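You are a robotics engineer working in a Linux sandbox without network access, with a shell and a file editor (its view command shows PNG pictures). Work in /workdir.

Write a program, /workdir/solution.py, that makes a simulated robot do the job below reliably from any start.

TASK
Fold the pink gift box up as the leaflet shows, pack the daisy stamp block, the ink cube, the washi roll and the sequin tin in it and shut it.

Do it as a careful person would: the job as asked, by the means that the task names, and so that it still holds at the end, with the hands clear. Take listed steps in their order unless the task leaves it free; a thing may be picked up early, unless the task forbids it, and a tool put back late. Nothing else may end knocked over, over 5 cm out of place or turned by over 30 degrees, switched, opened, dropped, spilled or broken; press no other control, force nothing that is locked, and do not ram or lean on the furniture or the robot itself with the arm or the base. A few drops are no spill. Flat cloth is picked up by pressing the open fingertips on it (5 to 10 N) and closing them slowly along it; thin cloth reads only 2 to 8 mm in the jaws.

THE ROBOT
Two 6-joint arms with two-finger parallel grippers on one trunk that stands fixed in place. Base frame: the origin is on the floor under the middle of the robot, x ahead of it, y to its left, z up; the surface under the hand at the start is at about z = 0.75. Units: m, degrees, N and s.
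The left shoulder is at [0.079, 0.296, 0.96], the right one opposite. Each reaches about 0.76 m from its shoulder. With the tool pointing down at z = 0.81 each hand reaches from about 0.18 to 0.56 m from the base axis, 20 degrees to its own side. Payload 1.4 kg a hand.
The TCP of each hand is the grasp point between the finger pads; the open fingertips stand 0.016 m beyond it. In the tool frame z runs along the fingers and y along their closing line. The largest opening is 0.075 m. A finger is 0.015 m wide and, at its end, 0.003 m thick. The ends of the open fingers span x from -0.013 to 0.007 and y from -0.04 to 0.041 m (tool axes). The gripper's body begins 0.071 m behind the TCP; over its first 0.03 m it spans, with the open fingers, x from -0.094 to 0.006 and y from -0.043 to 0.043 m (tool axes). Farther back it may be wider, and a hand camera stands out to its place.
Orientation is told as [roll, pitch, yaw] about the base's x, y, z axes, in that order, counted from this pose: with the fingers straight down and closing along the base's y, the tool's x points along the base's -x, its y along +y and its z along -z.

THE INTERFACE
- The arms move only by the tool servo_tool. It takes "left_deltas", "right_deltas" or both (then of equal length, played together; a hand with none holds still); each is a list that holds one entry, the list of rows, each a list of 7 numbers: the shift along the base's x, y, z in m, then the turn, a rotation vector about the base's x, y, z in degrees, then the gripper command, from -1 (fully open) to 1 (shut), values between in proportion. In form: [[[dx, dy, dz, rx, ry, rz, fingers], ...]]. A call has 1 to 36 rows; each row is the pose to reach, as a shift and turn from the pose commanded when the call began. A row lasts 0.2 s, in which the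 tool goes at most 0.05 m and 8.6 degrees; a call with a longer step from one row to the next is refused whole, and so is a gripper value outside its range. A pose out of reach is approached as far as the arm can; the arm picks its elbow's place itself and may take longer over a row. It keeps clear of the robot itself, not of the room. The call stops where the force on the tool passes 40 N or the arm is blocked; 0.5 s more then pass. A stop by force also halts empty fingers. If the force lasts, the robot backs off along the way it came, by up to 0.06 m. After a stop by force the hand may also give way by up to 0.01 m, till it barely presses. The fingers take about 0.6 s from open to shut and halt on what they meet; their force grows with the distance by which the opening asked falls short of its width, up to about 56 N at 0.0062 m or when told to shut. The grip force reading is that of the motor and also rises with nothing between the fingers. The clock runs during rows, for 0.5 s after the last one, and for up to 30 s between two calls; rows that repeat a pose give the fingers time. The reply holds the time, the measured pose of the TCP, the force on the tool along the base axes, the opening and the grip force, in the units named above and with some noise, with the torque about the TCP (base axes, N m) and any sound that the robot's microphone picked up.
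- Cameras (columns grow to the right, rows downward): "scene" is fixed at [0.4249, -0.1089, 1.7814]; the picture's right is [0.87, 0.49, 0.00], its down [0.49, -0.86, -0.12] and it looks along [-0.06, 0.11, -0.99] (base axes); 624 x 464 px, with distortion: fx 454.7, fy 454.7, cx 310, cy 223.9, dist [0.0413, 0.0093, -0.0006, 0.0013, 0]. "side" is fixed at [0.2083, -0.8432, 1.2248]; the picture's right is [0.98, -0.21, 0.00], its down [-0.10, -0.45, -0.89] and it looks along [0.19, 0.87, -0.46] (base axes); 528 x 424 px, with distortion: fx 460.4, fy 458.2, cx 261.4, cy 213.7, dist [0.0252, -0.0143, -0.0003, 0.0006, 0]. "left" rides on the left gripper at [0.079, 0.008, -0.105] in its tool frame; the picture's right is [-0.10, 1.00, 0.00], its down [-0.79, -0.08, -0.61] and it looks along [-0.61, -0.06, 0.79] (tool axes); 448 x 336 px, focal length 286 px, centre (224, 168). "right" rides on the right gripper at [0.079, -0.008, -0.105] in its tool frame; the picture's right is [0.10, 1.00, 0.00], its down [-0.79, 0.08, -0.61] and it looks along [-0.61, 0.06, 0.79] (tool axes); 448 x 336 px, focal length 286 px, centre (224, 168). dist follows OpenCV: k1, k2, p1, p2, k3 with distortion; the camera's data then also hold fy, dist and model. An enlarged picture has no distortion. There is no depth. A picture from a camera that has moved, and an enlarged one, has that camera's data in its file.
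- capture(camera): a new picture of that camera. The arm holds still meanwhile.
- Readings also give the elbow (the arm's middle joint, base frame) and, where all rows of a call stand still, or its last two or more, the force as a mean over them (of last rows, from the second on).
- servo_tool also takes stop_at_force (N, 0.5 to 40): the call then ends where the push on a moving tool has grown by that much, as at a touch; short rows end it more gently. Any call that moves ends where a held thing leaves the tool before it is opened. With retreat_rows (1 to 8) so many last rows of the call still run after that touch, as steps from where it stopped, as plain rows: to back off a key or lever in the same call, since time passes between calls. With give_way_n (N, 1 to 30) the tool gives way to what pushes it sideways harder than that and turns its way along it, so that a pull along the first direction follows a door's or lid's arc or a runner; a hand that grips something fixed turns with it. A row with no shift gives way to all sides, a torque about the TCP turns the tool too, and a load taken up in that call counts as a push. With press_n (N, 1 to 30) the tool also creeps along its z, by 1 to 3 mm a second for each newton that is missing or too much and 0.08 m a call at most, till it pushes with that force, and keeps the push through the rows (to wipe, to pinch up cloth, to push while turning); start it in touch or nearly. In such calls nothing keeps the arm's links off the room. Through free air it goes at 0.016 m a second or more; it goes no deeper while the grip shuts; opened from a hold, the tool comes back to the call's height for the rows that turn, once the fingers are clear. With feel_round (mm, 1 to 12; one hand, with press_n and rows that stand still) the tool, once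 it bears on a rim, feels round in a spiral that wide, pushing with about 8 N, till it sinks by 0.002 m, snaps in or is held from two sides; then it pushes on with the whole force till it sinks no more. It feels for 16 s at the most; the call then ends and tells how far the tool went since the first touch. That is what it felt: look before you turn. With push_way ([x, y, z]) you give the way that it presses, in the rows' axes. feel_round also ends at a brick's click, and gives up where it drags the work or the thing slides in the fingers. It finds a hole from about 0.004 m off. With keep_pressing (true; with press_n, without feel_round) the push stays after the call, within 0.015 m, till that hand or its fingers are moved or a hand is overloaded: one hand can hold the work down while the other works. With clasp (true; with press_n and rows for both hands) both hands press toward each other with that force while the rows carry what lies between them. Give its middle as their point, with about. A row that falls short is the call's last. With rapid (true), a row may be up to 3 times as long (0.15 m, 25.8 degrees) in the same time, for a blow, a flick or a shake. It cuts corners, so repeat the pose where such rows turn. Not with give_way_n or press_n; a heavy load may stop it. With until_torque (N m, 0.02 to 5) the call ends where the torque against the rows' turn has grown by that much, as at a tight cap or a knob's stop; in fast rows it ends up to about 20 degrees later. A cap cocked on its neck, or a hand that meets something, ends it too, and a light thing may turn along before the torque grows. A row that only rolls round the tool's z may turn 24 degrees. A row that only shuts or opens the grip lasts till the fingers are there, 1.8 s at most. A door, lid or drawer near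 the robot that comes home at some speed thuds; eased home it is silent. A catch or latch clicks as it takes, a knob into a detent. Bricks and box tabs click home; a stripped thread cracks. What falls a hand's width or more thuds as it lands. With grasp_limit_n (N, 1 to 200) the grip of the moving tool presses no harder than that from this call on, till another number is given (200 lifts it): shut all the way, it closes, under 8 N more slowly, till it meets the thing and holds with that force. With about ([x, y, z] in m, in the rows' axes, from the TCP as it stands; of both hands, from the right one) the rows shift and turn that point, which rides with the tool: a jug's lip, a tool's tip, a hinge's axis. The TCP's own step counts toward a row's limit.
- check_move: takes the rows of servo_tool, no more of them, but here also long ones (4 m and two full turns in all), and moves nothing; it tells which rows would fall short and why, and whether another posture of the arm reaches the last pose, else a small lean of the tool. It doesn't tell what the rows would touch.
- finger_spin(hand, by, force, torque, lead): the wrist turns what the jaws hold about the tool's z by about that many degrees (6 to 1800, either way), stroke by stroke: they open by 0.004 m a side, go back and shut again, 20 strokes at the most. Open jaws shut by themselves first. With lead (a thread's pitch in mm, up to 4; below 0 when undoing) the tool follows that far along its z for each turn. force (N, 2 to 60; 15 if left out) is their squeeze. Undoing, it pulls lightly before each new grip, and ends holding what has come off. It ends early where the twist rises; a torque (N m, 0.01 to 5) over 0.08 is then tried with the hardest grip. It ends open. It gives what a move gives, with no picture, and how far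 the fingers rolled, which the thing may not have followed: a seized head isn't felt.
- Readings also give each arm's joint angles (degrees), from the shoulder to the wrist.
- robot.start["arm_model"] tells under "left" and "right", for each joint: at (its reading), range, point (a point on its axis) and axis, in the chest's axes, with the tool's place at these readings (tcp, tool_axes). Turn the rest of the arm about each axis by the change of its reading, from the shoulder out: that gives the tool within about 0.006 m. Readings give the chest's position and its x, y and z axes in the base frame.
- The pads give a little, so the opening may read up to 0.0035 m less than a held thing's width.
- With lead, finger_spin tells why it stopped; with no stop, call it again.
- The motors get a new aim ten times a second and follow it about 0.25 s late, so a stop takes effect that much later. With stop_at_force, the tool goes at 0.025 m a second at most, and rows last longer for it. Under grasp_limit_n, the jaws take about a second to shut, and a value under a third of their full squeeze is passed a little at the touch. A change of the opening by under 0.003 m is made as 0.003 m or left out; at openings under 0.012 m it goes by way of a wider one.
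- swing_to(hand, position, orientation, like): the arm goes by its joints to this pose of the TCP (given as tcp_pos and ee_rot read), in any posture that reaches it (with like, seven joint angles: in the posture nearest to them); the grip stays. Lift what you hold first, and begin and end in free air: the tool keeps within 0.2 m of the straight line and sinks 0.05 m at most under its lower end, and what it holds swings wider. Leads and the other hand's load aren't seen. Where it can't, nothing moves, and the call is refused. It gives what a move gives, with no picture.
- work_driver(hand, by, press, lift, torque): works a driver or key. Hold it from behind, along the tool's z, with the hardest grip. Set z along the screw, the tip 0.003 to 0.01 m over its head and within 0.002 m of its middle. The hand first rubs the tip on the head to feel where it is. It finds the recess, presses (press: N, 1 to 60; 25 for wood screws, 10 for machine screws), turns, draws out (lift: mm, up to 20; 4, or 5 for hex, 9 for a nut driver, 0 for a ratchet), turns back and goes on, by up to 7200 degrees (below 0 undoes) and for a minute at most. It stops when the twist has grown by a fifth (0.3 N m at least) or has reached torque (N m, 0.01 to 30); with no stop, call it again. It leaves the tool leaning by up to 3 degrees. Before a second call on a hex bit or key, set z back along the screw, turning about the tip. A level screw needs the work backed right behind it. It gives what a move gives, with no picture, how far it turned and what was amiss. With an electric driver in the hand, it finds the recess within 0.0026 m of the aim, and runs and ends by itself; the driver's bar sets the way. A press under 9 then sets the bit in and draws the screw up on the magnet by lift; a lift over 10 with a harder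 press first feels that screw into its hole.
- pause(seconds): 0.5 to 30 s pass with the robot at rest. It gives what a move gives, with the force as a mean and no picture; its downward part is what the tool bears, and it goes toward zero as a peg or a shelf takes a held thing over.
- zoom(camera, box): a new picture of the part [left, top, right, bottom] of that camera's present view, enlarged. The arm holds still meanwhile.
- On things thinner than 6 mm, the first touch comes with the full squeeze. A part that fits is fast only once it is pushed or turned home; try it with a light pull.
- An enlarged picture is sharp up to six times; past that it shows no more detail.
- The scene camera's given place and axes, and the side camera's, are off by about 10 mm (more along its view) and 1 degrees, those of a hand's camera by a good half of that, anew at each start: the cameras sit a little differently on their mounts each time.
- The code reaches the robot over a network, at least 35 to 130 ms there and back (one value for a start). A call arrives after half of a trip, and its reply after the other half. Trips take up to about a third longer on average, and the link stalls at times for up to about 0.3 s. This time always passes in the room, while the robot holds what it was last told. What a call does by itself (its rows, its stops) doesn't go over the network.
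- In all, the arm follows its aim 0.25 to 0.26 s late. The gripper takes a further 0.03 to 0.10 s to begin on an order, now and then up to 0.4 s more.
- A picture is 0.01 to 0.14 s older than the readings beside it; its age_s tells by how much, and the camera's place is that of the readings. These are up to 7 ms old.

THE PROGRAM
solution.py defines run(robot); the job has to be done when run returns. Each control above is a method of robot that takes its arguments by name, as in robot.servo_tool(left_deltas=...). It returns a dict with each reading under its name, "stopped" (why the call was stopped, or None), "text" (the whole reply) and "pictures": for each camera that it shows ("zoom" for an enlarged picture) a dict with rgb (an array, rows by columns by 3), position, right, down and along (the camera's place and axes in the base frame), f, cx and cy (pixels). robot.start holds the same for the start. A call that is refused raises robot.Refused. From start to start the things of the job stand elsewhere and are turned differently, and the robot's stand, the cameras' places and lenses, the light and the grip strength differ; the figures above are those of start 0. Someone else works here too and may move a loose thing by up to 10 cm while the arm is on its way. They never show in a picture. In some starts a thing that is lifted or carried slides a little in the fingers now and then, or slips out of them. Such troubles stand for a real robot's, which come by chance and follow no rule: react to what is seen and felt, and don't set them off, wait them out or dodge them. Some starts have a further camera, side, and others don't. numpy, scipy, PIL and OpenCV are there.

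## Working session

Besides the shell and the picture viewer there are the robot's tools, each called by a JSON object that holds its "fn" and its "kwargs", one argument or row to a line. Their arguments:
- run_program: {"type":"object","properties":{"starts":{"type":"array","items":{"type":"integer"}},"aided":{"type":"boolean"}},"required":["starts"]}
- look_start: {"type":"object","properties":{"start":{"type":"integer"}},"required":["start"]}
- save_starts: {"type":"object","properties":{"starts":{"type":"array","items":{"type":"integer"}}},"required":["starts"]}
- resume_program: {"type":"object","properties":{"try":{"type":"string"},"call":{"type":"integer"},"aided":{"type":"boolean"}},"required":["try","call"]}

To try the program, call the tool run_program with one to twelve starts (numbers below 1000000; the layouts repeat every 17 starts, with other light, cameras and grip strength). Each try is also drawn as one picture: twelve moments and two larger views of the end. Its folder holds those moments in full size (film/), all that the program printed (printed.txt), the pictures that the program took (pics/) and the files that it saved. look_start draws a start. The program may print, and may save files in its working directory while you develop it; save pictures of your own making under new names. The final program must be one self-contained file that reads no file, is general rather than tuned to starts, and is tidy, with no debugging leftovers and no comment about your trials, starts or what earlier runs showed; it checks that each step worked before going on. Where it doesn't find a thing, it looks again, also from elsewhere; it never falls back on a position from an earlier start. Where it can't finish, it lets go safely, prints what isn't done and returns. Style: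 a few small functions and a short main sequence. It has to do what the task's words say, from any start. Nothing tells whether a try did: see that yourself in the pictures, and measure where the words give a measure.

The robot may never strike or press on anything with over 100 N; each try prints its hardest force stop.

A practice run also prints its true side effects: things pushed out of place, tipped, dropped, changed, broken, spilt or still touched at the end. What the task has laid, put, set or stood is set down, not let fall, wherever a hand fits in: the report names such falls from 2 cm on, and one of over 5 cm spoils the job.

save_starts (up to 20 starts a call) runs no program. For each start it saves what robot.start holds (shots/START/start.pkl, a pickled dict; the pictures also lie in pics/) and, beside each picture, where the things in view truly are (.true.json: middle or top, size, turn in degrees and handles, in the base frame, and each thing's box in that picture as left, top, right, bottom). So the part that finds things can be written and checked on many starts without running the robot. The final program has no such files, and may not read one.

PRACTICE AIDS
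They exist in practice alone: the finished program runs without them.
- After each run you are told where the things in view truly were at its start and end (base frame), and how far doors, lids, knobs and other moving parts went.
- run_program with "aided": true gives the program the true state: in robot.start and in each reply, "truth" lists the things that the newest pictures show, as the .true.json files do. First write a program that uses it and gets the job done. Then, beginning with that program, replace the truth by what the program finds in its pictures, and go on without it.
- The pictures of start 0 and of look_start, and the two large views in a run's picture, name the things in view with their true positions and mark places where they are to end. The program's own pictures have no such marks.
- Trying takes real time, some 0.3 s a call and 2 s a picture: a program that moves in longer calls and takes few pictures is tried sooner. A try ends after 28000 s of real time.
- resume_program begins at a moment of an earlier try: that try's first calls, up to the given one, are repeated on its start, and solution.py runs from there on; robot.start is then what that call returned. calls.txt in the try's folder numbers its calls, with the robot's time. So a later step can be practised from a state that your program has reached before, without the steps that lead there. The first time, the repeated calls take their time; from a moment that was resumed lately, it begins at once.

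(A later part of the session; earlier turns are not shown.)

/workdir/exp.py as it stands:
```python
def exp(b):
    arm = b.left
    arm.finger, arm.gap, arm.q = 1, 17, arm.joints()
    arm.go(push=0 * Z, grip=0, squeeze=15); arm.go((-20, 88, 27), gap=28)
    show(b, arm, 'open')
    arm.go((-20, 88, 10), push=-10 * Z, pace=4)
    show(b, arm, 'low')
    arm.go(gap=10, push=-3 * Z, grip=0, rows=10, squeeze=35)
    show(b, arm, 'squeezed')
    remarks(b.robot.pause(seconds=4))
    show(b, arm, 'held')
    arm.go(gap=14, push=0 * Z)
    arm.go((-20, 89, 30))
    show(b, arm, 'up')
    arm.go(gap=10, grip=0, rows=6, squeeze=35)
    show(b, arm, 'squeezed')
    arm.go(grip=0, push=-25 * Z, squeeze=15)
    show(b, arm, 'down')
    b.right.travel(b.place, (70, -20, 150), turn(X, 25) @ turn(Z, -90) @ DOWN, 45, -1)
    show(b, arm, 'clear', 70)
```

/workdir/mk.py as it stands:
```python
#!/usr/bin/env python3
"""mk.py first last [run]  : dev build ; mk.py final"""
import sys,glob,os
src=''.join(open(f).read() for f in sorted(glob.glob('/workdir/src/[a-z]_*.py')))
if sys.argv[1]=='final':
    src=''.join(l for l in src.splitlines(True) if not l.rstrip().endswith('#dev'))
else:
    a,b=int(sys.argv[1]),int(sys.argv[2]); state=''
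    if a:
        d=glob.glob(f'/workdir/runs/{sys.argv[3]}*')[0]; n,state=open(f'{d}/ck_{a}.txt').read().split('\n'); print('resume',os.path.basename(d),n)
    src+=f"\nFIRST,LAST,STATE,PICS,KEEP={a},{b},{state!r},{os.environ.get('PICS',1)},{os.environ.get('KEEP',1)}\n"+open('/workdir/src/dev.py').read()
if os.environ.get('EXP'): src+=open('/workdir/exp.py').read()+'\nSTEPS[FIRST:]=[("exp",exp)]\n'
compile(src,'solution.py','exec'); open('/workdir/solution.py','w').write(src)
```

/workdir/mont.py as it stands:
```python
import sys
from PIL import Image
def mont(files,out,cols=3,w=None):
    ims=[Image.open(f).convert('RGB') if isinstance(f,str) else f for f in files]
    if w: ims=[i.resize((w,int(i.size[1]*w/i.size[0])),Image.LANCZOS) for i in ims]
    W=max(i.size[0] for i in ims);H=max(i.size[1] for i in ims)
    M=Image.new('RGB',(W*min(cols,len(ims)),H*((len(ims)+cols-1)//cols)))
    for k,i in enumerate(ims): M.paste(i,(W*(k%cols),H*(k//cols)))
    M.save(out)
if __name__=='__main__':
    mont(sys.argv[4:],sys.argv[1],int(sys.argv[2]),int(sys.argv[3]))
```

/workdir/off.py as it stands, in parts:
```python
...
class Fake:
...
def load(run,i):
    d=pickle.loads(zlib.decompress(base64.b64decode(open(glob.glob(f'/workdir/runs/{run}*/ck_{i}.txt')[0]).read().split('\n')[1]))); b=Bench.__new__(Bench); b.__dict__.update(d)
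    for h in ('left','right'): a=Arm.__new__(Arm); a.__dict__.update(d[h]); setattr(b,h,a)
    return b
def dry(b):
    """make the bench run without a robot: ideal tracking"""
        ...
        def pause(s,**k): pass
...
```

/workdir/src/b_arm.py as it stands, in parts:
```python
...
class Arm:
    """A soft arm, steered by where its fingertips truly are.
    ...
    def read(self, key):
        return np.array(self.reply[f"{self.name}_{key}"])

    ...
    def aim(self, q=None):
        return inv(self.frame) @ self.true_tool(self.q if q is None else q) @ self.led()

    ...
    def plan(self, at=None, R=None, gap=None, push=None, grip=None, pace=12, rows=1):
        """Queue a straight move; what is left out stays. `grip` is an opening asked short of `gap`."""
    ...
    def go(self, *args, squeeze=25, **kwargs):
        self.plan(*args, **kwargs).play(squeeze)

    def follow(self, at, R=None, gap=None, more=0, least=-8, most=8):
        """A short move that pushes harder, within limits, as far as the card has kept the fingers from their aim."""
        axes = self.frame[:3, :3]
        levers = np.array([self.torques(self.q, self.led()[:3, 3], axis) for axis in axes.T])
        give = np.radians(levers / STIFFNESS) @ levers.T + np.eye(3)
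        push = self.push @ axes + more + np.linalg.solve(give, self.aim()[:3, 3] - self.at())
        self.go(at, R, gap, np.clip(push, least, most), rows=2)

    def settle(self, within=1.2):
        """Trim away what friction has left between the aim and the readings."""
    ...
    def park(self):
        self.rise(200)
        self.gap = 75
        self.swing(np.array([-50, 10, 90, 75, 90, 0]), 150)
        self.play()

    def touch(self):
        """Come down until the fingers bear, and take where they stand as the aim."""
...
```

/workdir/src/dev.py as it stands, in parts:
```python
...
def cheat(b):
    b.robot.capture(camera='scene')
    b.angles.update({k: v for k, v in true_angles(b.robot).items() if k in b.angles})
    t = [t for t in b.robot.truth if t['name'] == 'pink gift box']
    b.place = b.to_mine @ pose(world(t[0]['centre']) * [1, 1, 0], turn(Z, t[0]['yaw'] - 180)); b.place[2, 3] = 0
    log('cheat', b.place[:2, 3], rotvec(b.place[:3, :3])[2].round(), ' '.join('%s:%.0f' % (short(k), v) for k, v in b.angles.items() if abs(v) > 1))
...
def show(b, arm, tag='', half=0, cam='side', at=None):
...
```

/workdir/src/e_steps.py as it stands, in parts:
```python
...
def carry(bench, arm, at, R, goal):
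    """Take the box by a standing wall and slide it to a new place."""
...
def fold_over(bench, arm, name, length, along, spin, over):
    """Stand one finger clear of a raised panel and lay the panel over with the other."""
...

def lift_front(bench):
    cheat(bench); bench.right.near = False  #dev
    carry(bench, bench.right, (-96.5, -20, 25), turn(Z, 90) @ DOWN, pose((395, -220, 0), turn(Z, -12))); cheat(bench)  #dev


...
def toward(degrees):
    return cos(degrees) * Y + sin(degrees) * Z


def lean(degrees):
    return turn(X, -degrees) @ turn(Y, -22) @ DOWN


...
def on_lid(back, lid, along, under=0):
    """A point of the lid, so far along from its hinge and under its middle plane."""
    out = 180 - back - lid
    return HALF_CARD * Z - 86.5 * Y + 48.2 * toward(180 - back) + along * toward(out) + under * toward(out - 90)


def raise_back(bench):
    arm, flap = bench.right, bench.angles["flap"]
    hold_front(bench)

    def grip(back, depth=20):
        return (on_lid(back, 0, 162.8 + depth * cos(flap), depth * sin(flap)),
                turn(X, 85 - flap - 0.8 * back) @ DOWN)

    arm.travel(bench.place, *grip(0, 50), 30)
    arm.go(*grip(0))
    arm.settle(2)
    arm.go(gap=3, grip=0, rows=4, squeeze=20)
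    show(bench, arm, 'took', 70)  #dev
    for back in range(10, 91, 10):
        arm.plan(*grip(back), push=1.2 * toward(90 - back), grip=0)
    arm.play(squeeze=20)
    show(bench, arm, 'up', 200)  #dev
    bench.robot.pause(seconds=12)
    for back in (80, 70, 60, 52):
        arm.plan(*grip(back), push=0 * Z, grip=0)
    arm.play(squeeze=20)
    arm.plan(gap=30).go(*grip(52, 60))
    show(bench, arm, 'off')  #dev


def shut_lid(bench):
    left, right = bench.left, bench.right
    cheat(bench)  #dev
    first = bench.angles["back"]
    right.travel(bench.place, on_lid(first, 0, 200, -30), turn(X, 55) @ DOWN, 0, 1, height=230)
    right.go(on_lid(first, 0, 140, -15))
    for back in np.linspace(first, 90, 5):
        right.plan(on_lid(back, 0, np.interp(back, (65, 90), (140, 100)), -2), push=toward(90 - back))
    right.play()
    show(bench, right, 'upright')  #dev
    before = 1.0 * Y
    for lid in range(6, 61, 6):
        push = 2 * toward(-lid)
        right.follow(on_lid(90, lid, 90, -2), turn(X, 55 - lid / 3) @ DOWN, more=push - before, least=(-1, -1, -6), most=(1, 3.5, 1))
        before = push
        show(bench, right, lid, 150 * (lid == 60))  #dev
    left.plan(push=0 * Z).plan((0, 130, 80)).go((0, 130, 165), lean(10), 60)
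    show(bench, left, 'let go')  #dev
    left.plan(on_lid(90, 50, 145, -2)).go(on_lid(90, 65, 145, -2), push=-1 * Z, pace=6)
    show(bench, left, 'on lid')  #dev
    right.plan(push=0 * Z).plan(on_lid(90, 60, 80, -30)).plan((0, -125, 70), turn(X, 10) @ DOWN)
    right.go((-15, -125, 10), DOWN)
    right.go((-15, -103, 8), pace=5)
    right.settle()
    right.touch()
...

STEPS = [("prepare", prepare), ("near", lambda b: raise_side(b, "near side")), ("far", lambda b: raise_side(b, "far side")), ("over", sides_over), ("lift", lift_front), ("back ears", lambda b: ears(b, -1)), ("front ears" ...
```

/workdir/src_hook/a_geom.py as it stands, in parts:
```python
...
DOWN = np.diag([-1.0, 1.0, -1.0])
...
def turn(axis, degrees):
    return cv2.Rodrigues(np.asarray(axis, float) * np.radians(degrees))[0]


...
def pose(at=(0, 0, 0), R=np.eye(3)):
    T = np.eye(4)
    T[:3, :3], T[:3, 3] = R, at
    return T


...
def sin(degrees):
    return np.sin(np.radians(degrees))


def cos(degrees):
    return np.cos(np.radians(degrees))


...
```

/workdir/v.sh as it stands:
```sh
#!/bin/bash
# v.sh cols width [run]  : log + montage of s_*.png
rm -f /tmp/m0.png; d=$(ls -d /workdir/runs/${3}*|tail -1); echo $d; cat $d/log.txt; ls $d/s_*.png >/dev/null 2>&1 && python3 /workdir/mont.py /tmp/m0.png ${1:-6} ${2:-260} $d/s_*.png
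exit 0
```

```bash
cd /workdir && ./mk.py 10 12 062
```

```text
resume 062_start9 354
```

{"fn": "resume_program", "kwargs": {
  "try": "062_start9",
  "call": 354,
  "aided": true
}}

```text
start 9: the program ran to its end; ended at 1002 s after 154 calls; force stops 0; side effects: kit box roll is still touched; kit box inner is still touched; kit box flap is still touched; picture: runs/063_start9/film.png
truly, at the start (base frame, m): pink gift box middle [0.398, -0.153, 0.751], turned -177.0 degrees; daisy stamp block middle [0.499, 0.195, 0.768], turned -88.0 degrees; pink gift box inside top [0.398, -0.155, 0.753], turned -177.0 degrees; ink cube middle [0.497, 0.115, 0.768], turned -98.0 degrees; washi roll middle [0.409, 0.198, 0.768], turned 88.0 degrees; sequin tin middle [0.407, 0.118, 0.767], turned -82.0 degrees; order board middle [0.453, 0.156, 0.754], turned -92.0 degrees; pink gift box right front ear middle [0.272, -0.047, 0.751], turned to -0.0 degrees (shut 90.0, open 0.0); pink gift box right side middle [0.278, -0.16, 0.751], turned to 0.0 degrees (shut 90.0, open 0.0); pink gift box front wall middle [0.392, -0.043, 0.751], turned to -0.0 degrees (shut 90.0, open 0.0); pink gift box wall top middle [0.391, -0.015, 0.751], turned to -0.0 degrees (shut 90.0, open 0.0); pink gift box inner wall middle [0.389, 0.012, 0.751], turned to 0.0 degrees (shut 90.0, open 0.0); pink gift box right back ear middle [0.284, -0.27, 0.751], turned to 0.0 degrees (shut 90.0, open 0.0); pink gift box back wall middle [0.404, -0.264, 0.751], turned to -0.0 degrees (shut 90.0, open 0.0); pink gift box left front ear middle [0.513, -0.035, 0.751], turned to -0.0 degrees (shut 90.0, open 0.0); pink gift box left side middle [0.519, -0.147, 0.751], turned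 to 0.0 degrees (shut 90.0, open 0.0)
truly, at the end (base frame, m): pink gift box middle [0.407, -0.208, 0.752], turned 177.0 degrees; daisy stamp block middle [0.499, 0.195, 0.768], turned -88.0 degrees; pink gift box inside top [0.407, -0.21, 0.753], turned 177.0 degrees; ink cube middle [0.497, 0.115, 0.768], turned -98.0 degrees; washi roll middle [0.409, 0.198, 0.768], turned 88.0 degrees; sequin tin middle [0.407, 0.118, 0.767], turned -82.0 degrees; pink gift box lid flap middle [0.391, -0.514, 0.769], turned to 61.9 degrees (shut 90.0, open 0.0); pink gift box wall top middle [0.412, -0.125, 0.8], turned to 83.1 degrees (shut 90.0, open 0.0); pink gift box front wall middle [0.412, -0.121, 0.776], turned to 89.5 degrees (shut 90.0, open 0.0); pink gift box inner wall middle [0.411, -0.128, 0.777], turned to 96.0 degrees (shut 90.0, open 0.0); pink gift box right front ear middle [0.344, -0.121, 0.776], turned to 89.6 degrees (shut 90.0, open 0.0); pink gift box lid middle [0.396, -0.424, 0.752], turned to 0.4 degrees (shut 90.0, open 0.0); pink gift box right lid wing middle [0.306, -0.422, 0.77], turned to 95.5 degrees (shut 90.0, open 0.0); pink gift box left lid wing middle [0.49, -0.432, 0.77], turned to 83.5 degrees (shut 90.0, open 0.0); pink gift box right side middle [0.311, -0.203, 0.776], turned to 89.9 degrees (shut 90.0, open 0.0); pink gift box left side middle [0.504, -0.213, 0.776], turned to 88.9 degrees (shut 90.0, open 0.0)
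truly, parts that move: pink gift box right front ear turns from 90 (shut) to 0 (open) degrees: -0 at the start, -0 to 89.6 on the way, 89.6 at the end; pink gift box right side turns from 90 (shut) to 0 (open) degrees: 0 at the start, 0 to 90.5 on the way, 89.9 at the end; pink gift box front wall turns from 90 (shut) to 0 (open) degrees: -0 at the start, -0 to 89.6 on the way, 89.5 at the end; pink gift box wall top turns from 90 (shut) to 0 (open) degrees: -0 at the start, -0 to 96.7 on the way, 83.1 at the end; pink gift box inner wall turns from 90 (shut) to 0 (open) degrees: 0 at the start, 0 to 103.7 on the way, 96 at the end; pink gift box right back ear turns from 90 (shut) to 0 (open) degrees: 0 at the start, 0 to 86.7 on the way, 86.5 at the end; pink gift box back wall turns from 90 (shut) to 0 (open) degrees: -0 at the start, -0.4 to -0 on the way, -0 at the end; pink gift box left front ear turns from 90 (shut) to 0 (open) degrees: -0 at the start, -0 to -0 on the way, -0 at the end
```

```bash
cd /workdir && ./v.sh 4 380
```

```text
/workdir/runs/063_start9
cheat [ 394.  -224.4] -11.0 front:90 top:82 inner:97 fs:89 ffe:77 fbe:86 ns:90 nfe:90 nbe:87
took r [-97 -20  26] e [-1  0  1] F [-1  0  0] Ty-0.1 o2/22 box [0 0 1 0 0] fbe:86 fs:89 front:90 inner:97 nbe:87 nfe:90 ns:90 top:82
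put r [-94 -21  70] e [ 3 -1  0] F [ 0  1 -1] Ty0.0 o46/0 box [ 0 -4  1 -2  0] 
cheat [ 395.1 -204.4] -2.0 front:90 top:82 inner:97 fs:89 ffe:77 fbe:86 ns:90 nfe:90 nbe:87
touch r [  30 -226    3] e [0 0 0] F [1 0 6] Ty0.3 o75/0 box [0 0 1 0 0] 
clamp r [  28 -224    3] e [5 1 3] F [ 0 -1 26] Ty-0.3 o69/9 box [-2  0  1  0  0] 
roll r [  21 -223    7] e [-2  3  8] F [-1 -1 27] Ty-0.2 o53/7 box [-2  0  1  0  0] nw:70
off r [  27 -222   58] e [-3  3 -2] F [ 1  0 -1] Ty-0.0 o75/0 box [-2  1  1  0  0] nw:32
cheat [ 393.1 -203.4] -2.0 front:90 top:82 inner:97 fs:89 ffe:77 fbe:86 ns:90 nfe:90 nbe:87 nw:32
touch r [  31 -227    2] e [0 0 0] F [-1  0  5] Ty-0.1 o74/0 box [0 0 1 0 0] 
clamp r [  32 -226    4] e [1 1 1] F [-2 -2 22] Ty-0.8 o65/2 box [0 0 1 0 0] 
roll r [  25 -225    8] e [-6  2  6] F [-2  1 24] Ty-0.2 o28/0 box [0 0 1 0 0] nw:121
off r [  26 -222   61] e [-4  3  1] F [1 0 0] Ty0.0 o75/0 box [ 0 -1  1  0  0] nw:61
cheat [ 393.1 -204.4] -2.0 front:90 top:82 inner:97 fs:89 ffe:77 fbe:86 ns:90 nfe:90 nbe:87 nw:61
over r [  47 -224    5] e [-5  0  4] F [ 0 -1 27] Ty-0.0 o26/0 box [0 0 1 0 0] nw:159
held r [  47 -224    5] e [-5  0  4] F [ 0 -1 27] Ty-0.0 o26/0 box [0 0 1 0 0] 
off r [  41 -224   65] e [-1  1  0] F [1 0 0] Ty0.0 o75/0 box [0 0 1 0 0] nw:96
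cheat [ 393.1 -204.4] -2.0 front:90 top:82 inner:97 fs:89 ffe:77 fbe:86 ns:90 nfe:90 nbe:87 nw:96
touch r [ 31 225   1] e [0 0 0] F [2 0 5] Ty0.1 o75/0 box [0 0 1 0 0] 
clamp r [ 30 224   2] e [ 1 -3  5] F [ 2  0 27] Ty-0.3 o69/13 box [2 0 1 0 0] 
roll r [ 29 226   3] e [0 0 7] F [ 0  0 24] Ty-0.3 o48/0 box [2 0 1 0 0] fw:5
off r [ 23 227  58] e [-8  2 -2] F [2 0 0] Ty0.0 o75/0 box [2 0 1 0 0] 
cheat [ 395.1 -204.4] -2.0 front:90 top:82 inner:97 fs:89 ffe:77 fbe:86 fw:5 ns:90 nfe:90 nbe:87 nw:96
touch r [ 27 229   1] e [0 0 0] F [0 0 4] Ty0.1 o75/0 box [0 0 1 0 0] 
clamp r [ 26 229   2] e [ 1 -2  5] F [-2 -1 26] Ty-0.5 o67/13 box [ 2 -1  1  1  0] 
roll r [ 20 232   5] e [-5  1  8] F [-4 -1 19] Ty0.0 o47/6 box [ 1  1  1 -1  0] fw:63
off r [ 16 230  58] e [-11   5  -2] F [ 3 -1  0] Ty-0.0 o75/0 box [ 1  0  1 -1  0] fw:32
cheat [ 396.1 -204.4] -3.0 front:90 top:82 inner:97 fs:89 ffe:77 fbe:86 fw:32 ns:90 nfe:90 nbe:87 nw:96
over r [ 29 223   0] e [-9 -2 -1] F [ 0  0 26] Ty0.0 o21/4 box [0 0 1 0 0] fw:138
held r [ 29 223   0] e [-9 -2 -1] F [ 0  0 26] Ty0.0 o21/4 box [0 0 1 0 0] fw:140
off r [ 22 229  64] e [-6  4 -1] F [3 0 2] Ty0.0 o75/0 box [-1  0  1  0  0] fw:84
cheat [ 395.1 -204.4] -3.0 front:90 top:82 inner:97 fs:89 ffe:77 fbe:86 fw:84 ns:90 nfe:90 nbe:87 nw:96
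touch r [31 15  1] e [0 0 0] F [1 1 5] Ty0.2 o75/0 box [0 0 1 0 0] 
clamp r [31 18  2] e [2 2 4] F [ 0  0 28] Ty-0.4 o69/14 box [ 0 -2  1  0  0] 
roll r [28 20  2] e [-1  5  4] F [ 1  0 28] Ty-0.4 o48/0 box [ 0 -2  1  0  0] flap:28
off r [27 12 58] e [-4 -3 -2] F [1 3 0] Ty0.0 o75/0 box [ 0 -2  0  0  0] 
cheat [ 395.1 -206.4] -3.0 front:90 top:82 inner:97 flap:28 fs:89 ffe:77 fbe:86 fw:84 ns:90 nfe:90 nbe:86 nw:96
touch r [32 14  1] e [0 0 0] F [0 0 5] Ty-0.2 o75/0 box [0 0 1 0 0] 
clamp r [32 15  3] e [0 1 2] F [-2  0 21] Ty-0.7 o66/0 box [0 0 1 0 0] 
roll r [28 18  6] e [-4  5  5] F [ 0 -1 25] Ty0.0 o31/0 box [0 0 1 0 0] flap:118
off r [27 12 59] e [-5 -3 -1] F [1 2 0] Ty0.0 o74/0 box [0 0 1 0 0] flap:57
cheat [ 395.1 -206.4] -3.0 front:90 top:82 inner:97 flap:57 fs:89 ffe:77 fbe:86 fw:84 ns:90 nfe:90 nbe:86 nw:96
== done 10 flaps call 487 sim 975 real 293
hold l [ 0 73 51] e [ 0 -6  3] F [ 0 -2 12] Ty-0.0 o41/5 box [1 0 1 0 0] 
took r [  -2 -305   21] e [-2  3  3] F [ 3 -3 -1] Ty-0.0 o2/21 box [0 1 1 0 0] flap:62 inner:96 top:83
IK short right 3 [ 10.2  29.6  73.1  85.  123.2  18.3]
IK short right 6 [ 12.3  29.5  73.6  85.  124.7  20.2]
IK short right 4 [ 14.4  29.7  74.   85.  126.3  22.1]
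IK short right 9 [ 16.4  30.   74.3  85.  127.8  23.9]
IK short right 14 [ 18.4  30.3  74.5  85.  129.1  25.5]
IK short right 19 [ 20.2  30.7  74.7  85.  130.3  27. ]
FAILED back Stuck('the right hand cannot reach') 
```

View /tmp/m0.png

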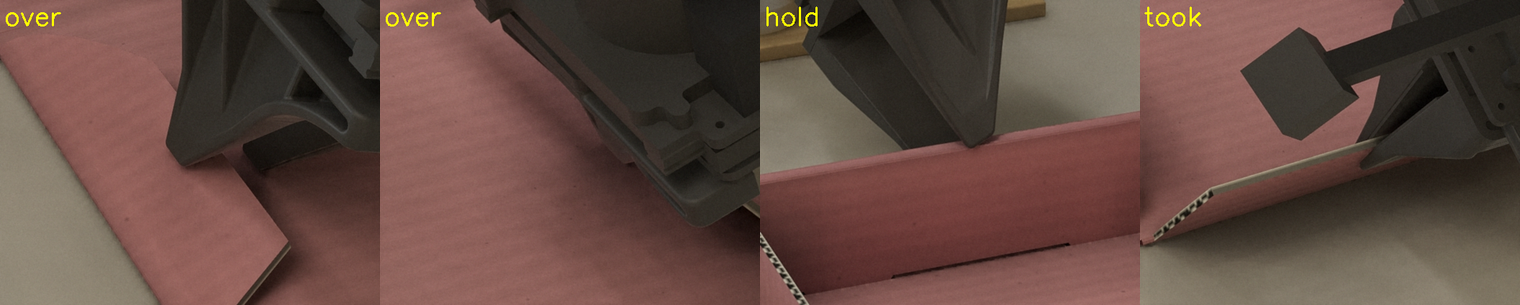

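```bash
cd /workdir
python3 - <<'E'
import re
s=open('src/e_steps.py').read()
s=s.replace("""def lift_front(bench):
""","""def lift_front(bench):
    pass
""")
s=s.replace("turn(X, 85 - flap - 0.8 * back) @ DOWN)","lean(flap + 0.8 * back - 85))")
open('src/e_steps.py','w').write(s)
E
cat > /tmp/t.py <<'E'
exec(open('/workdir/off.py').read())
b=dry(load('063',11))
def remarks(*a): pass
Arm.follow=lambda s,at,R=None,gap=None,*a,**k: s.go(at,R,gap)
op=Arm.queue
def q(s,qq,grip=None):
    m=np.minimum(qq-s.low,s.high-qq)
    if m.min()<3.5: print(s.name,'limit',qq, s.aim(qq)[:3,3])
    op(s,qq,grip)
Arm.queue=q
b.left.other,b.right.other=b.right,b.left
print(b.right.low,b.right.high)
raise_back(b); print('raised'); b.angles['back']=50
shut_lid(b)
E
python3 - < /tmp/t.py
```

```text
[-148.  -88.   38.  -88.    2. -118.] [173. 118. 175.  88. 178. 118.]
raisedTraceback (most recent call last):
  File "<stdin>", line 14, in <module>
  File "<string>", line 877, in shut_lid
  File "<string>", line 309, in travel
Stuck: the right hand cannot reach
```

```bash
cd /workdir && python3 - <<'E'
s=open('src/e_steps.py').read()
s=s.replace("turn(X, 55) @ DOWN","lean(-55)").replace("turn(X, 55 - lid / 3) @ DOWN","lean(lid / 3 - 55)")
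open('src/e_steps.py','w').write(s)
E
python3 - < /tmp/t.py
```

```text
[-148.  -88.   38.  -88.    2. -118.] [173. 118. 175.  88. 178. 118.]
raised
right limit [-46.3  33.9  69.   84.8  39.1 -28.3] [   1.7 -258.1  230. ]
right limit [-47.7  34.9  68.9  85.   36.8 -28.9] [   2.4 -263.5  229.9]
right limit [-48.1  35.2  68.9  85.   36.  -29. ] [   2.6 -265.4  229.9]
right limit [-48.1  35.2  68.9  85.   36.  -29. ] [   2.6 -265.4  229.9]
right limit [-48.2  36.9  69.1  85.   35.9 -30.6] [   2.4 -265.8  217.9]
right limit [-48.2  38.7  69.3  85.   36.  -32.1] [   2.1 -266.2  205.9]
right limit [-48.2  40.5  69.3  85.   36.1 -33.6] [   1.8 -266.5  194. ]
right limit [-48.1  42.4  69.2  85.   36.3 -34.9] [   1.4 -266.9  182. ]
right limit [-48.1  44.3  68.9  85.   36.5 -36.2] [   1.1 -267.2  169.9]
left limit [ 53.8  54.6  41.   56.7 101.8  52.4] [ -0.2  34.2 146.6]
left limit [ 54.5  55.   41.   54.9 102.1  53.1] [ -0.8  24.3 144.7]
left limit [ 54.9  58.   41.   56.2 105.8  52. ] [ -0.3  91.  107. ]
left limit [ 55.8  58.   41.   56.1 107.8  51.8] [ -1.3  86.3 109. ]
left limit [ 54.7  58.1  41.   55.5 104.4  52.4] [ -0.3  82.9 107.1]
left limit [ 52.1  47.6  41.   61.5 101.2  50.8] [ -1.   57.7 205.3]
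left limit [ 51.5  47.4  41.2  61.6 101.1  50.5] [  1.9  54.4 207. ]
```

```bash
cd /workdir && python3 - <<'E'
s=open('src/e_steps.py').read()
s=s.replace("""    arm, flap = bench.right, bench.angles["flap"]
""","""    arm, flap = bench.right, bench.angles["flap"]
    fold_over(bench, arm, "far wing", 39.7, 225, 90, 163); cheat(bench)  #dev
    carry(bench, arm, (-96.5, -20, 25), turn(Z, 90) @ DOWN, pose((385, -150, 0)))
    cheat(bench)  #dev
""")
open('src/e_steps.py','w').write(s)
E
python3 - < /tmp/t.py; ./mk.py 11 12 063
```

```text
[-148.  -88.   38.  -88.    2. -118.] [173. 118. 175.  88. 178. 118.]
raised
right limit [-39.8  31.3  74.7  85.   37.9 -28.5] [   0.3 -260.   230. ]
right limit [-41.2  32.1  74.7  85.   35.7 -29.2] [   1.4 -265.   229.9]
right limit [-41.6  32.4  74.7  85.   35.  -29.4] [   1.8 -266.8  229.9]
right limit [-41.6  32.4  74.7  85.   35.  -29.4] [   1.8 -266.8  229.9]
right limit [-41.6  34.2  75.   85.   35.  -31. ] [   1.5 -267.2  218.3]
right limit [-41.6  36.   75.1  85.   35.1 -32.5] [   1.2 -267.6  206.7]
right limit [-41.6  37.9  75.1  85.   35.2 -34. ] [   0.8 -268.   195.2]
right limit [-41.6  39.8  75.   85.   35.4 -35.5] [   0.5 -268.3  183.6]
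right limit [-41.6  41.8  74.8  85.   35.5 -36.9] [   0.2 -268.7  171.9]
resume 063_start9 487
```

{"fn": "resume_program", "kwargs": {
  "try": "063_start9",
  "call": 487,
  "aided": true
}}

```text
start 9: the program ran to its end; ended at 1187 s after 97 calls; force stops 0; side effects: none; picture: runs/064_start9/film.png
truly, at the start (base frame, m): pink gift box middle [0.398, -0.153, 0.751], turned -177.0 degrees; daisy stamp block middle [0.499, 0.195, 0.768], turned -88.0 degrees; pink gift box inside top [0.398, -0.155, 0.753], turned -177.0 degrees; ink cube middle [0.497, 0.115, 0.768], turned -98.0 degrees; washi roll middle [0.409, 0.198, 0.768], turned 88.0 degrees; sequin tin middle [0.407, 0.118, 0.767], turned -82.0 degrees; order board middle [0.453, 0.156, 0.754], turned -92.0 degrees; pink gift box right front ear middle [0.272, -0.047, 0.751], turned to -0.0 degrees (shut 90.0, open 0.0); pink gift box right side middle [0.278, -0.16, 0.751], turned to 0.0 degrees (shut 90.0, open 0.0); pink gift box front wall middle [0.392, -0.043, 0.751], turned to -0.0 degrees (shut 90.0, open 0.0); pink gift box wall top middle [0.391, -0.015, 0.751], turned to -0.0 degrees (shut 90.0, open 0.0); pink gift box inner wall middle [0.389, 0.012, 0.751], turned to 0.0 degrees (shut 90.0, open 0.0); pink gift box right back ear middle [0.284, -0.27, 0.751], turned to 0.0 degrees (shut 90.0, open 0.0); pink gift box back wall middle [0.404, -0.264, 0.751], turned to -0.0 degrees (shut 90.0, open 0.0); pink gift box left front ear middle [0.513, -0.035, 0.751], turned to -0.0 degrees (shut 90.0, open 0.0); pink gift box left side middle [0.519, -0.147, 0.751], turned to 0.0 degrees (shut 90.0, open 0.0)
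truly, at the end (base frame, m): pink gift box middle [0.393, -0.143, 0.751], turned 178.0 degrees; daisy stamp block middle [0.499, 0.195, 0.768], turned -88.0 degrees; pink gift box inside top [0.393, -0.144, 0.753], turned 178.0 degrees; ink cube middle [0.497, 0.115, 0.768], turned -98.0 degrees; washi roll middle [0.409, 0.198, 0.768], turned 88.0 degrees; sequin tin middle [0.407, 0.118, 0.767], turned -82.0 degrees; pink gift box right lid wing middle [0.3, -0.218, 0.867], turned to 95.5 degrees (shut 90.0, open 0.0); pink gift box lid middle [0.389, -0.24, 0.868], turned to 52.6 degrees (shut 90.0, open 0.0); pink gift box lid flap middle [0.391, -0.203, 0.957], turned to 47.4 degrees (shut 90.0, open 0.0); pink gift box right back ear middle [0.32, -0.224, 0.775], turned to 87.1 degrees (shut 90.0, open 0.0); pink gift box back wall middle [0.389, -0.244, 0.77], turned to 51.1 degrees (shut 90.0, open 0.0); pink gift box left lid wing middle [0.48, -0.225, 0.867], turned to 97.0 degrees (shut 90.0, open 0.0); pink gift box left back ear middle [0.46, -0.23, 0.776], turned to 86.6 degrees (shut 90.0, open 0.0); pink gift box right side middle [0.297, -0.139, 0.776], turned to 90.0 degrees (shut 90.0, open 0.0)
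truly, parts that move: pink gift box right front ear turns from 90 (shut) to 0 (open) degrees: -0 at the start, -0 to 90.1 on the way, 90.1 at the end; pink gift box right side turns from 90 (shut) to 0 (open) degrees: 0 at the start, 0 to 90 on the way, 90 at the end; pink gift box front wall turns from 90 (shut) to 0 (open) degrees: -0 at the start, -0 to 90.6 on the way, 90.6 at the end; pink gift box wall top turns from 90 (shut) to 0 (open) degrees: -0 at the start, -0 to 84.3 on the way, 84.3 at the end; pink gift box inner wall turns from 90 (shut) to 0 (open) degrees: 0 at the start, 0 to 98.9 on the way, 94.8 at the end; pink gift box right back ear turns from 90 (shut) to 0 (open) degrees: 0 at the start, 0 to 90.1 on the way, 87.1 at the end; pink gift box back wall turns from 90 (shut) to 0 (open) degrees: -0 at the start, -0.4 to 90.6 on the way, 51.1 at the end; pink gift box left front ear turns from 90 (shut) to 0 (open) degrees: -0 at the start, -0 to 90.1 on the way, 90.1 at the end
```

```bash
cd /workdir && ./v.sh 4 380
```

```text
/workdir/runs/064_start9
over r [ 61 220  -1] e [ 1 -2 -1] F [ 0 -1 28] Ty-0.1 o30/0 box [0 0 1 0 0] fbe:86 fs:89 fw:162 flap:57 inner:97 nbe:86 ns:90 nw:96
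held r [ 61 220  -1] e [ 1 -2 -1] F [ 0 -1 28] Ty-0.1 o30/0 box [0 0 1 0 0] 
off r [ 45 228  63] e [-5  3 -2] F [ 2  0 -1] Ty0.0 o75/0 box [0 0 1 0 0] ffe:90 fw:97
cheat [ 395.1 -206.4] -3.0 front:90 top:82 inner:97 flap:57 fs:89 ffe:90 fbe:86 fw:97 ns:90 nfe:90 nbe:86 nw:96
took r [-97 -18  25] e [0 2 0] F [-1  1  0] Ty-0.0 o2/22 box [0 0 1 0 0] front:90 nfe:90 top:82
put r [-97 -19  68] e [ 0  1 -2] F [0 0 0] Ty-0.0 o46/0 box [-1 -3  1 -1  0] 
cheat [ 384.3 -153.4] -1.0 front:90 top:82 inner:97 flap:57 fs:89 ffe:90 fbe:86 fw:97 ns:90 nfe:90 nbe:86 nw:96
hold l [ 0 74 52] e [ 0 -4  5] F [ 3 -2 13] Ty0.1 o41/4 box [ 2 -3  1  0  0] 
took r [   1 -309   16] e [ 1 -1 -2] F [-2  3  0] Ty0.0 o2/21 box [ 2 -3  1  0  0] flap:62
up r [  2 -70 224] e [2 0 1] F [-1 -2  0] Ty0.0 o2/22 box [ 1 -2  1  0  0] flap:41 inner:95 lid:12 top:84
off r [   1 -196  225] e [1 0 0] F [-1 -1 -1] Ty-0.0 o30/0 box [ 0 -2  0 -1  0] flap:54 lid:-0
== done 11 back call 534 sim 1090 real 369
cheat [ 384.3 -155.4] -2.0 front:89 top:84 inner:95 flap:54 fs:89 ffe:90 fbe:86 fw:97 ns:90 nfe:90 nbe:86 nw:96
upright r [ -5 -88 149] e [-5  0 -1] F [ 2 -2 -1] Ty0.0 o0/40 box [0 0 1 0 0] back:87 lid:6
6 r [ -1 -77 142] e [-1  2  3] F [ 1 -2  0] Ty0.0 o0/39 box [0 0 1 0 0] back:90 lid:7
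12 r [  1 -71 139] e [ 1 -2  0] F [ 1 -3  1] Ty-0.0 o0/39 box [0 0 1 0 0] lid:11
18 r [  1 -62 134] e [ 1 -1 -2] F [ 1 -4 -1] Ty-0.0 o0/39 box [0 0 1 0 0] lid:17
24 r [  0 -51 131] e [ 0  0 -1] F [ 2 -2  0] Ty0.0 o0/40 box [0 0 1 0 0] lid:25
30 r [ -1 -44 128] e [-1  0 -1] F [ 2 -3  0] Ty-0.0 o0/39 box [0 0 1 0 0] lid:30
36 r [ -1 -36 123] e [-1 -1 -1] F [ 2 -3  1] Ty0.0 o0/39 box [0 0 1 0 0] lid:36
42 r [ -1 -29 117] e [-1 -1 -1] F [ 2 -3  0] Ty0.0 o0/40 box [0 0 1 0 0] lid:42
48 r [ -1 -22 109] e [-1 -1 -2] F [ 0 -1  2] Ty0.0 o0/39 box [0 0 1 0 0] lid:49
54 r [ -1 -15 103] e [-1  0 -1] F [-1 -3  2] Ty0.0 o0/39 box [0 0 1 0 0] lid:55
60 r [-1 -9 96] e [-1  1  0] F [-2 -2  2] Ty0.0 o0/39 box [0 0 1 0 0] lid:61
let go l [  0 130 164] e [ 0  0 -1] F [-1  1 -2] Ty-0.0 o61/0 box [1 3 0 1 0] fbe:90 nbe:90
on lid l [ -5  45 107] e [-5  1 -6] F [ 3 -3  1] Ty-0.0 o61/1 box [1 4 0 0 0] flap:55 lid:67
backstop r [ -21 -104    1] e [-5 -1  0] F [ 0  0 31] Ty-0.1 o0/39 box [1 6 1 0 0] 
(65, 45) l [  6  79 106] e [ 6 -5 -5] F [-2  2  0] Ty-0.0 o42/0 box [ 9  1  0 -1  0] flap:59
(65, 55) l [ -7  86 106] e [-7  4 -1] F [ 1 -3  2] Ty0.0 o42/0 box [-4  8  0  1  0] back:89
(65, 65) l [-7 82 99] e [-7  2 -6] F [ 1 -2  1] Ty-0.0 o39/0 box [-3  2  0  1  0] flap:63 lid:70
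(65, 75) l [-6 76 97] e [-6 -1 -4] F [1 0 1] Ty0.0 o36/2 box [-2  2  0  1  0] flap:84 lid:68
(65, 85) l [-5 72 98] e [-5 -2 -1] F [1 1 2] Ty0.1 o34/2 box [-1  2  0  0  0] flap:95
(65, 95) l [-6 70 95] e [-6  0 -3] F [1 2 1] Ty0.0 o31/1 box [-1  2  0  0  0] flap:100
(65, 105) l [-6 67 94] e [-6  1 -3] F [1 2 2] Ty0.0 o28/2 box [-1  2  0  0  0] flap:106
(68, 107) l [-6 67 87] e [-6  0 -1] F [0 2 1] Ty0.1 o28/2 box [-1  2  0  0  0] flap:110 lid:70
(71, 107) l [-6 67 81] e [-6 -3  1] F [-2  4  3] Ty0.1 o28/2 box [-1  2  0  0  0] flap:114 lid:72
(74, 107) l [-6 68 71] e [-6 -3 -1] F [-2  4  2] Ty0.0 o28/1 box [-1  2  0  0  0] flap:116 lid:75
(77, 107) l [-6 69 63] e [-6 -3 -1] F [-2  4  2] Ty0.0 o28/1 box [-1  2  0  0  0] flap:114 lid:78
(80, 107) l [-6 70 55] e [-6 -2 -1] F [-1  4  2] Ty0.0 o28/1 box [-1  2  0  0  0] flap:113 lid:81
released l [-4 52 68] e [-4 -2 -9] F [-1  1  1] Ty-0.0 o60/1 box [-5 12  0  0  0] back:90 flap:59 lid:83
pressed l [-4 57 57] e [-4  1  5] F [-1  0 18] Ty0.1 o60/0 box [-8 17  0  0  0] flap:23 lid:87
end l [-120  635  231] e [-1 -3  1] F [3 1 2] Ty0.0 o75/0 box [-4 15  0  0  0] back:51 fbe:87 flap:47 lid:53 nbe:87
== done 12 shut call 584 sim 1187 real 514
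```

View /tmp/m0.png

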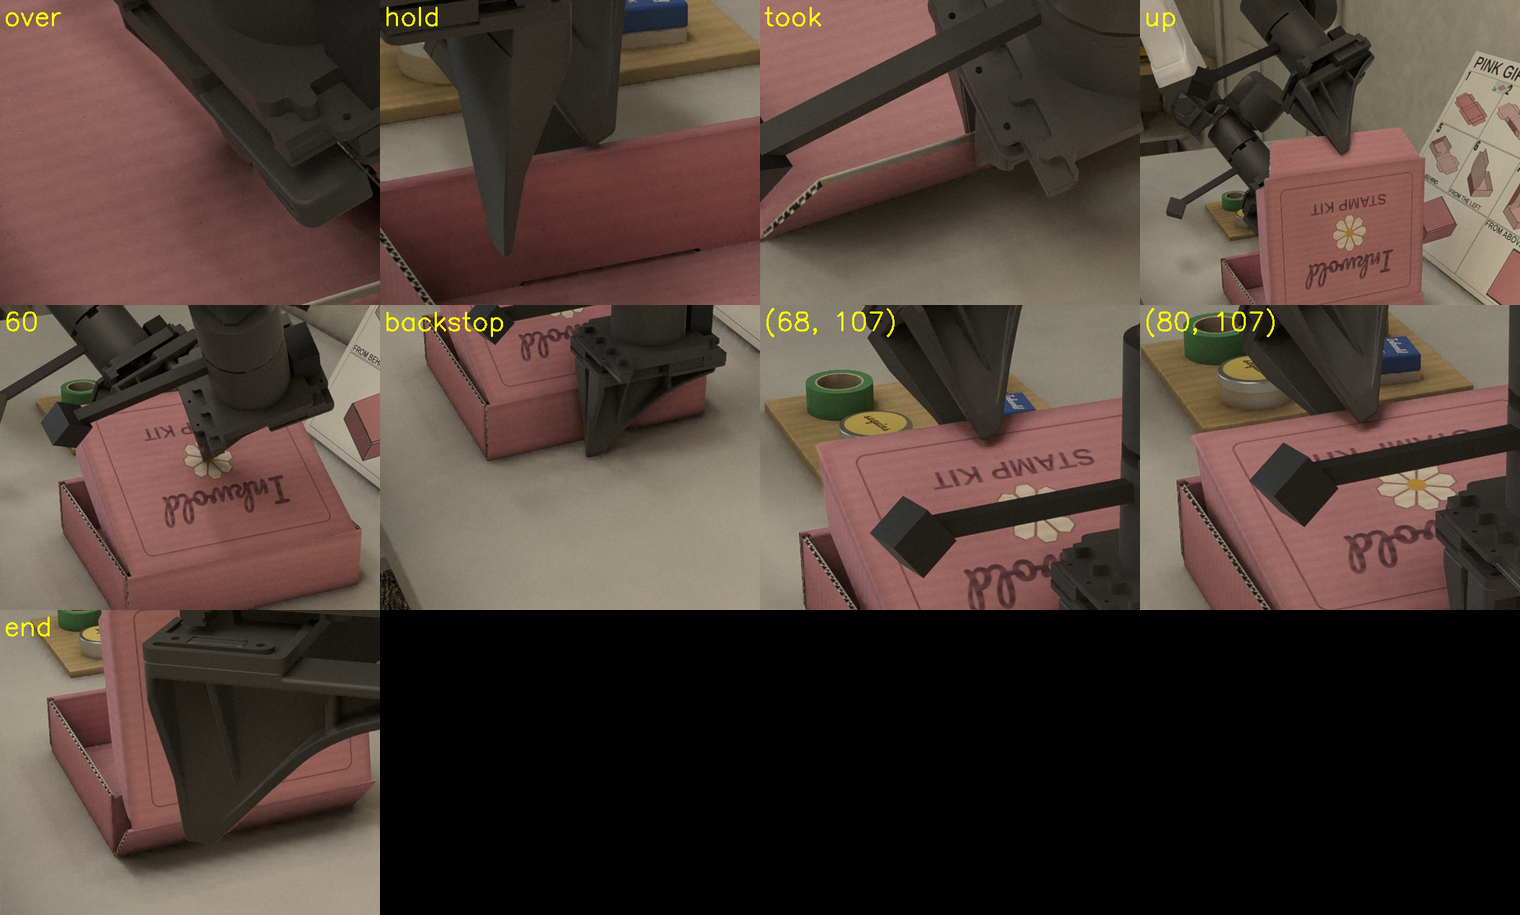

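```bash
cd /workdir
python3 - <<'E'
s=open('src/e_steps.py').read()
a=s.index("    left.plan(push=0 * Z).plan((0, 130, 80))"); b=s.index("STEPS = ")
s=s[:a]+'''    left.plan(push=0 * Z).plan((0, 130, 80)).go((0, 130, 165), lean(10), 75)
    show(bench, left, 'let go')  #dev
    left.plan(on_lid(90, 50, 140, -2)).go(on_lid(90, 65, 140, -2), push=-1 * Z, pace=6)
    show(bench, left, 'on lid')  #dev
    right.plan(push=0 * Z).plan(on_lid(90, 60, 80, -30)).plan((0, -125, 70), turn(X, 10) @ DOWN)
    right.go((-15, -125, 10), DOWN)
    right.go((-15, -103, 8), pace=5)
    right.settle()
    right.touch()
    right.go(push=-27 * Z)
    show(bench, right, 'backstop', 150)  #dev


def tuck(bench):
    left, right = bench.left, bench.right
    left.go(on_lid(90, 68, 108, -2), lean(0), 75, push=(0, -1, -1.5), pace=6)
    show(bench, left, 'slid')  #dev
    left.finger, before = 1, np.array([0, -1, -1.5])
    for lid, flap in [(69, flap) for flap in range(55, 106, 10)] + [(lid, 103) for lid in (72, 75, 78, 80)]:
        tip = on_lid(90, lid, 164.3 + 22 * cos(flap), 22 * sin(flap))
        _, y, z = on_lid(90, lid, 108, -2) - tip
        push = -np.interp(flap, (50, 95), (1, 6.5)) * toward(90 - lid) - 2 * Z
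        left.follow(tip, lean(np.degrees(np.arctan2(z, -y))), np.hypot(y, z), push - before, least=(0, -9, -8), most=(0, 0, 1))
        before = push
        show(bench, left, (lid, flap, (left.push @ left.frame[:3, :3]).round().astype(int).tolist()))  #dev
    left.finger = -1
    down = min(left.push[2], -3)
    for y in (-4, -2, 0):
        left.go(push=(0, y, down))
        show(bench, left, 'eased')  #dev
    left.go(gap=75)
    show(bench, left, 'released')  #dev
    left.go(on_lid(90, 90, 108, -2), lean(-3), push=-12 * Z, pace=5)
    show(bench, left, 'pressed')  #dev
    remarks(bench.robot.pause(seconds=15))
    right.park()
    left.park()
    remarks(bench.robot.pause(seconds=5))
    show(bench, left, 'end', 150, at=(0, 0, 30))  #dev
    show(bench, left, 'end', 150, 'scene', at=(0, 0, 30))  #dev


'''+s[b:].replace('("shut", shut_lid)','("shut", shut_lid), ("tuck", tuck)')
open('src/e_steps.py','w').write(s)
E
./mk.py 12 13 064
```

```text
resume 064_start9 534
```

{"fn": "resume_program", "kwargs": {
  "try": "064_start9",
  "call": 534,
  "aided": true
}}

```text
start 9: the program ran to its end; ended at 1148 s after 36 calls; force stops 0; side effects: kit box lid is still touched; kit box flap is still touched; kit box back is still touched; picture: runs/065_start9/film.png
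truly, at the start (base frame, m): pink gift box middle [0.398, -0.153, 0.751], turned -177.0 degrees; daisy stamp block middle [0.499, 0.195, 0.768], turned -88.0 degrees; pink gift box inside top [0.398, -0.155, 0.753], turned -177.0 degrees; ink cube middle [0.497, 0.115, 0.768], turned -98.0 degrees; washi roll middle [0.409, 0.198, 0.768], turned 88.0 degrees; sequin tin middle [0.407, 0.118, 0.767], turned -82.0 degrees; order board middle [0.453, 0.156, 0.754], turned -92.0 degrees; pink gift box right front ear middle [0.272, -0.047, 0.751], turned to -0.0 degrees (shut 90.0, open 0.0); pink gift box right side middle [0.278, -0.16, 0.751], turned to 0.0 degrees (shut 90.0, open 0.0); pink gift box front wall middle [0.392, -0.043, 0.751], turned to -0.0 degrees (shut 90.0, open 0.0); pink gift box wall top middle [0.391, -0.015, 0.751], turned to -0.0 degrees (shut 90.0, open 0.0); pink gift box inner wall middle [0.389, 0.012, 0.751], turned to 0.0 degrees (shut 90.0, open 0.0); pink gift box right back ear middle [0.284, -0.27, 0.751], turned to 0.0 degrees (shut 90.0, open 0.0); pink gift box back wall middle [0.404, -0.264, 0.751], turned to -0.0 degrees (shut 90.0, open 0.0); pink gift box left front ear middle [0.513, -0.035, 0.751], turned to -0.0 degrees (shut 90.0, open 0.0); pink gift box left side middle [0.519, -0.147, 0.751], turned to 0.0 degrees (shut 90.0, open 0.0)
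truly, at the end (base frame, m): pink gift box middle [0.4, -0.157, 0.751], turned 178.0 degrees; daisy stamp block middle [0.499, 0.195, 0.768], turned -88.0 degrees; pink gift box inside top [0.4, -0.158, 0.753], turned 178.0 degrees; ink cube middle [0.497, 0.115, 0.768], turned -98.0 degrees; washi roll middle [0.409, 0.198, 0.768], turned 88.0 degrees; sequin tin middle [0.407, 0.118, 0.767], turned -82.0 degrees; pink gift box back wall middle [0.397, -0.244, 0.776], turned to 89.0 degrees (shut 90.0, open 0.0); pink gift box lid flap middle [0.402, -0.105, 0.866], turned to 120.6 degrees (shut 90.0, open 0.0); pink gift box lid middle [0.399, -0.175, 0.843], turned to 58.9 degrees (shut 90.0, open 0.0); pink gift box right back ear middle [0.328, -0.238, 0.775], turned to 89.5 degrees (shut 90.0, open 0.0); pink gift box wall top middle [0.403, -0.073, 0.8], turned to 84.3 degrees (shut 90.0, open 0.0); pink gift box right lid wing middle [0.31, -0.16, 0.829], turned to 95.5 degrees (shut 90.0, open 0.0); pink gift box left back ear middle [0.467, -0.242, 0.776], turned to 89.5 degrees (shut 90.0, open 0.0); pink gift box inner wall middle [0.402, -0.077, 0.777], turned to 94.8 degrees (shut 90.0, open 0.0); pink gift box left lid wing middle [0.489, -0.165, 0.829], turned to 97.1 degrees (shut 90.0, open 0.0); pink gift box front wall middle [0.403, -0.07, 0.776], turned to 89.4 degrees (shut 90.0, open 0.0)
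truly, parts that move: pink gift box right front ear turns from 90 (shut) to 0 (open) degrees: -0 at the start, -0 to -0 on the way, -0 at the end; pink gift box right side turns from 90 (shut) to 0 (open) degrees: 0 at the start, 0 to 90 on the way, 90 at the end; pink gift box front wall turns from 90 (shut) to 0 (open) degrees: -0 at the start, -0 to 89.7 on the way, 89.4 at the end; pink gift box wall top turns from 90 (shut) to 0 (open) degrees: -0 at the start, -0 to 84.3 on the way, 84.3 at the end; pink gift box inner wall turns from 90 (shut) to 0 (open) degrees: 0 at the start, 0 to 97.4 on the way, 94.8 at the end; pink gift box right back ear turns from 90 (shut) to 0 (open) degrees: 0 at the start, 0 to 90.1 on the way, 89.5 at the end; pink gift box back wall turns from 90 (shut) to 0 (open) degrees: -0 at the start, -0.1 to 90.5 on the way, 89 at the end; pink gift box left front ear turns from 90 (shut) to 0 (open) degrees: -0 at the start, -0 to -0 on the way, -0 at the end
```

```bash
cd /workdir && ./v.sh 4 380 | tail -n +12
```

```text
54 r [ -1 -15 103] e [-1  0 -1] F [ 0 -2  1] Ty0.0 o0/39 box [0 0 1 0 0] lid:55
60 r [-1 -9 96] e [-1  0 -1] F [ 0 -2  2] Ty0.0 o0/40 box [0 0 1 0 0] lid:61
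let go l [  5 122 168] e [ 5 -8  3] F [-2  1 -1] Ty0.0 o75/0 box [1 3 0 1 0] 
on lid l [ -5  40 107] e [-5  0 -4] F [ 2 -3  1] Ty0.0 o75/1 box [1 5 0 1 0] lid:66
backstop r [ -22 -104    0] e [-5 -1  0] F [ 0  0 31] Ty-0.2 o0/39 box [2 7 0 0 0] 
== done 12 shut call 563 sim 1140 real 178
slid l [  1  17 106] e [ 1  4 14] F [-3  8  6] Ty0.0 o75/2 box [4 1 0 0 0] back:90 flap:51 lid:63
(69, 55, [0, -2, -6]) l [  2  87 115] e [ 2  2 19] F [-3 11 11] Ty0.1 o75/12 box [4 1 0 0 0] flap:52 lid:59
(69, 65, [0, -4, -8]) l [  2  82 118] e [ 2 -1 24] F [ 1  7 13] Ty-0.0 o71/10 box [4 1 0 0 0] flap:63 lid:57
(69, 75, [0, -6, -8]) l [  1  77 117] e [ 1 -2 26] F [-1  8 15] Ty0.0 o67/8 box [4 1 0 0 0] flap:72 lid:55
TEXT ['left hand out of reach, approached as far as the arm can: row 1 (row 1: the arm would meet the other arm; short by 0.004 m and 1.0 degrees)', 'stopped in row 2 (left hand): the held thing left the tool; the commanded pose is now the measured one']
TEXT ['left hand out of reach, approached as far as the arm can: row 1 (row 1: the arm would meet the other arm; short by 0.012 m and 2.0 degrees)']
FAILED tuck Stuck('the left arm was held up') 
```

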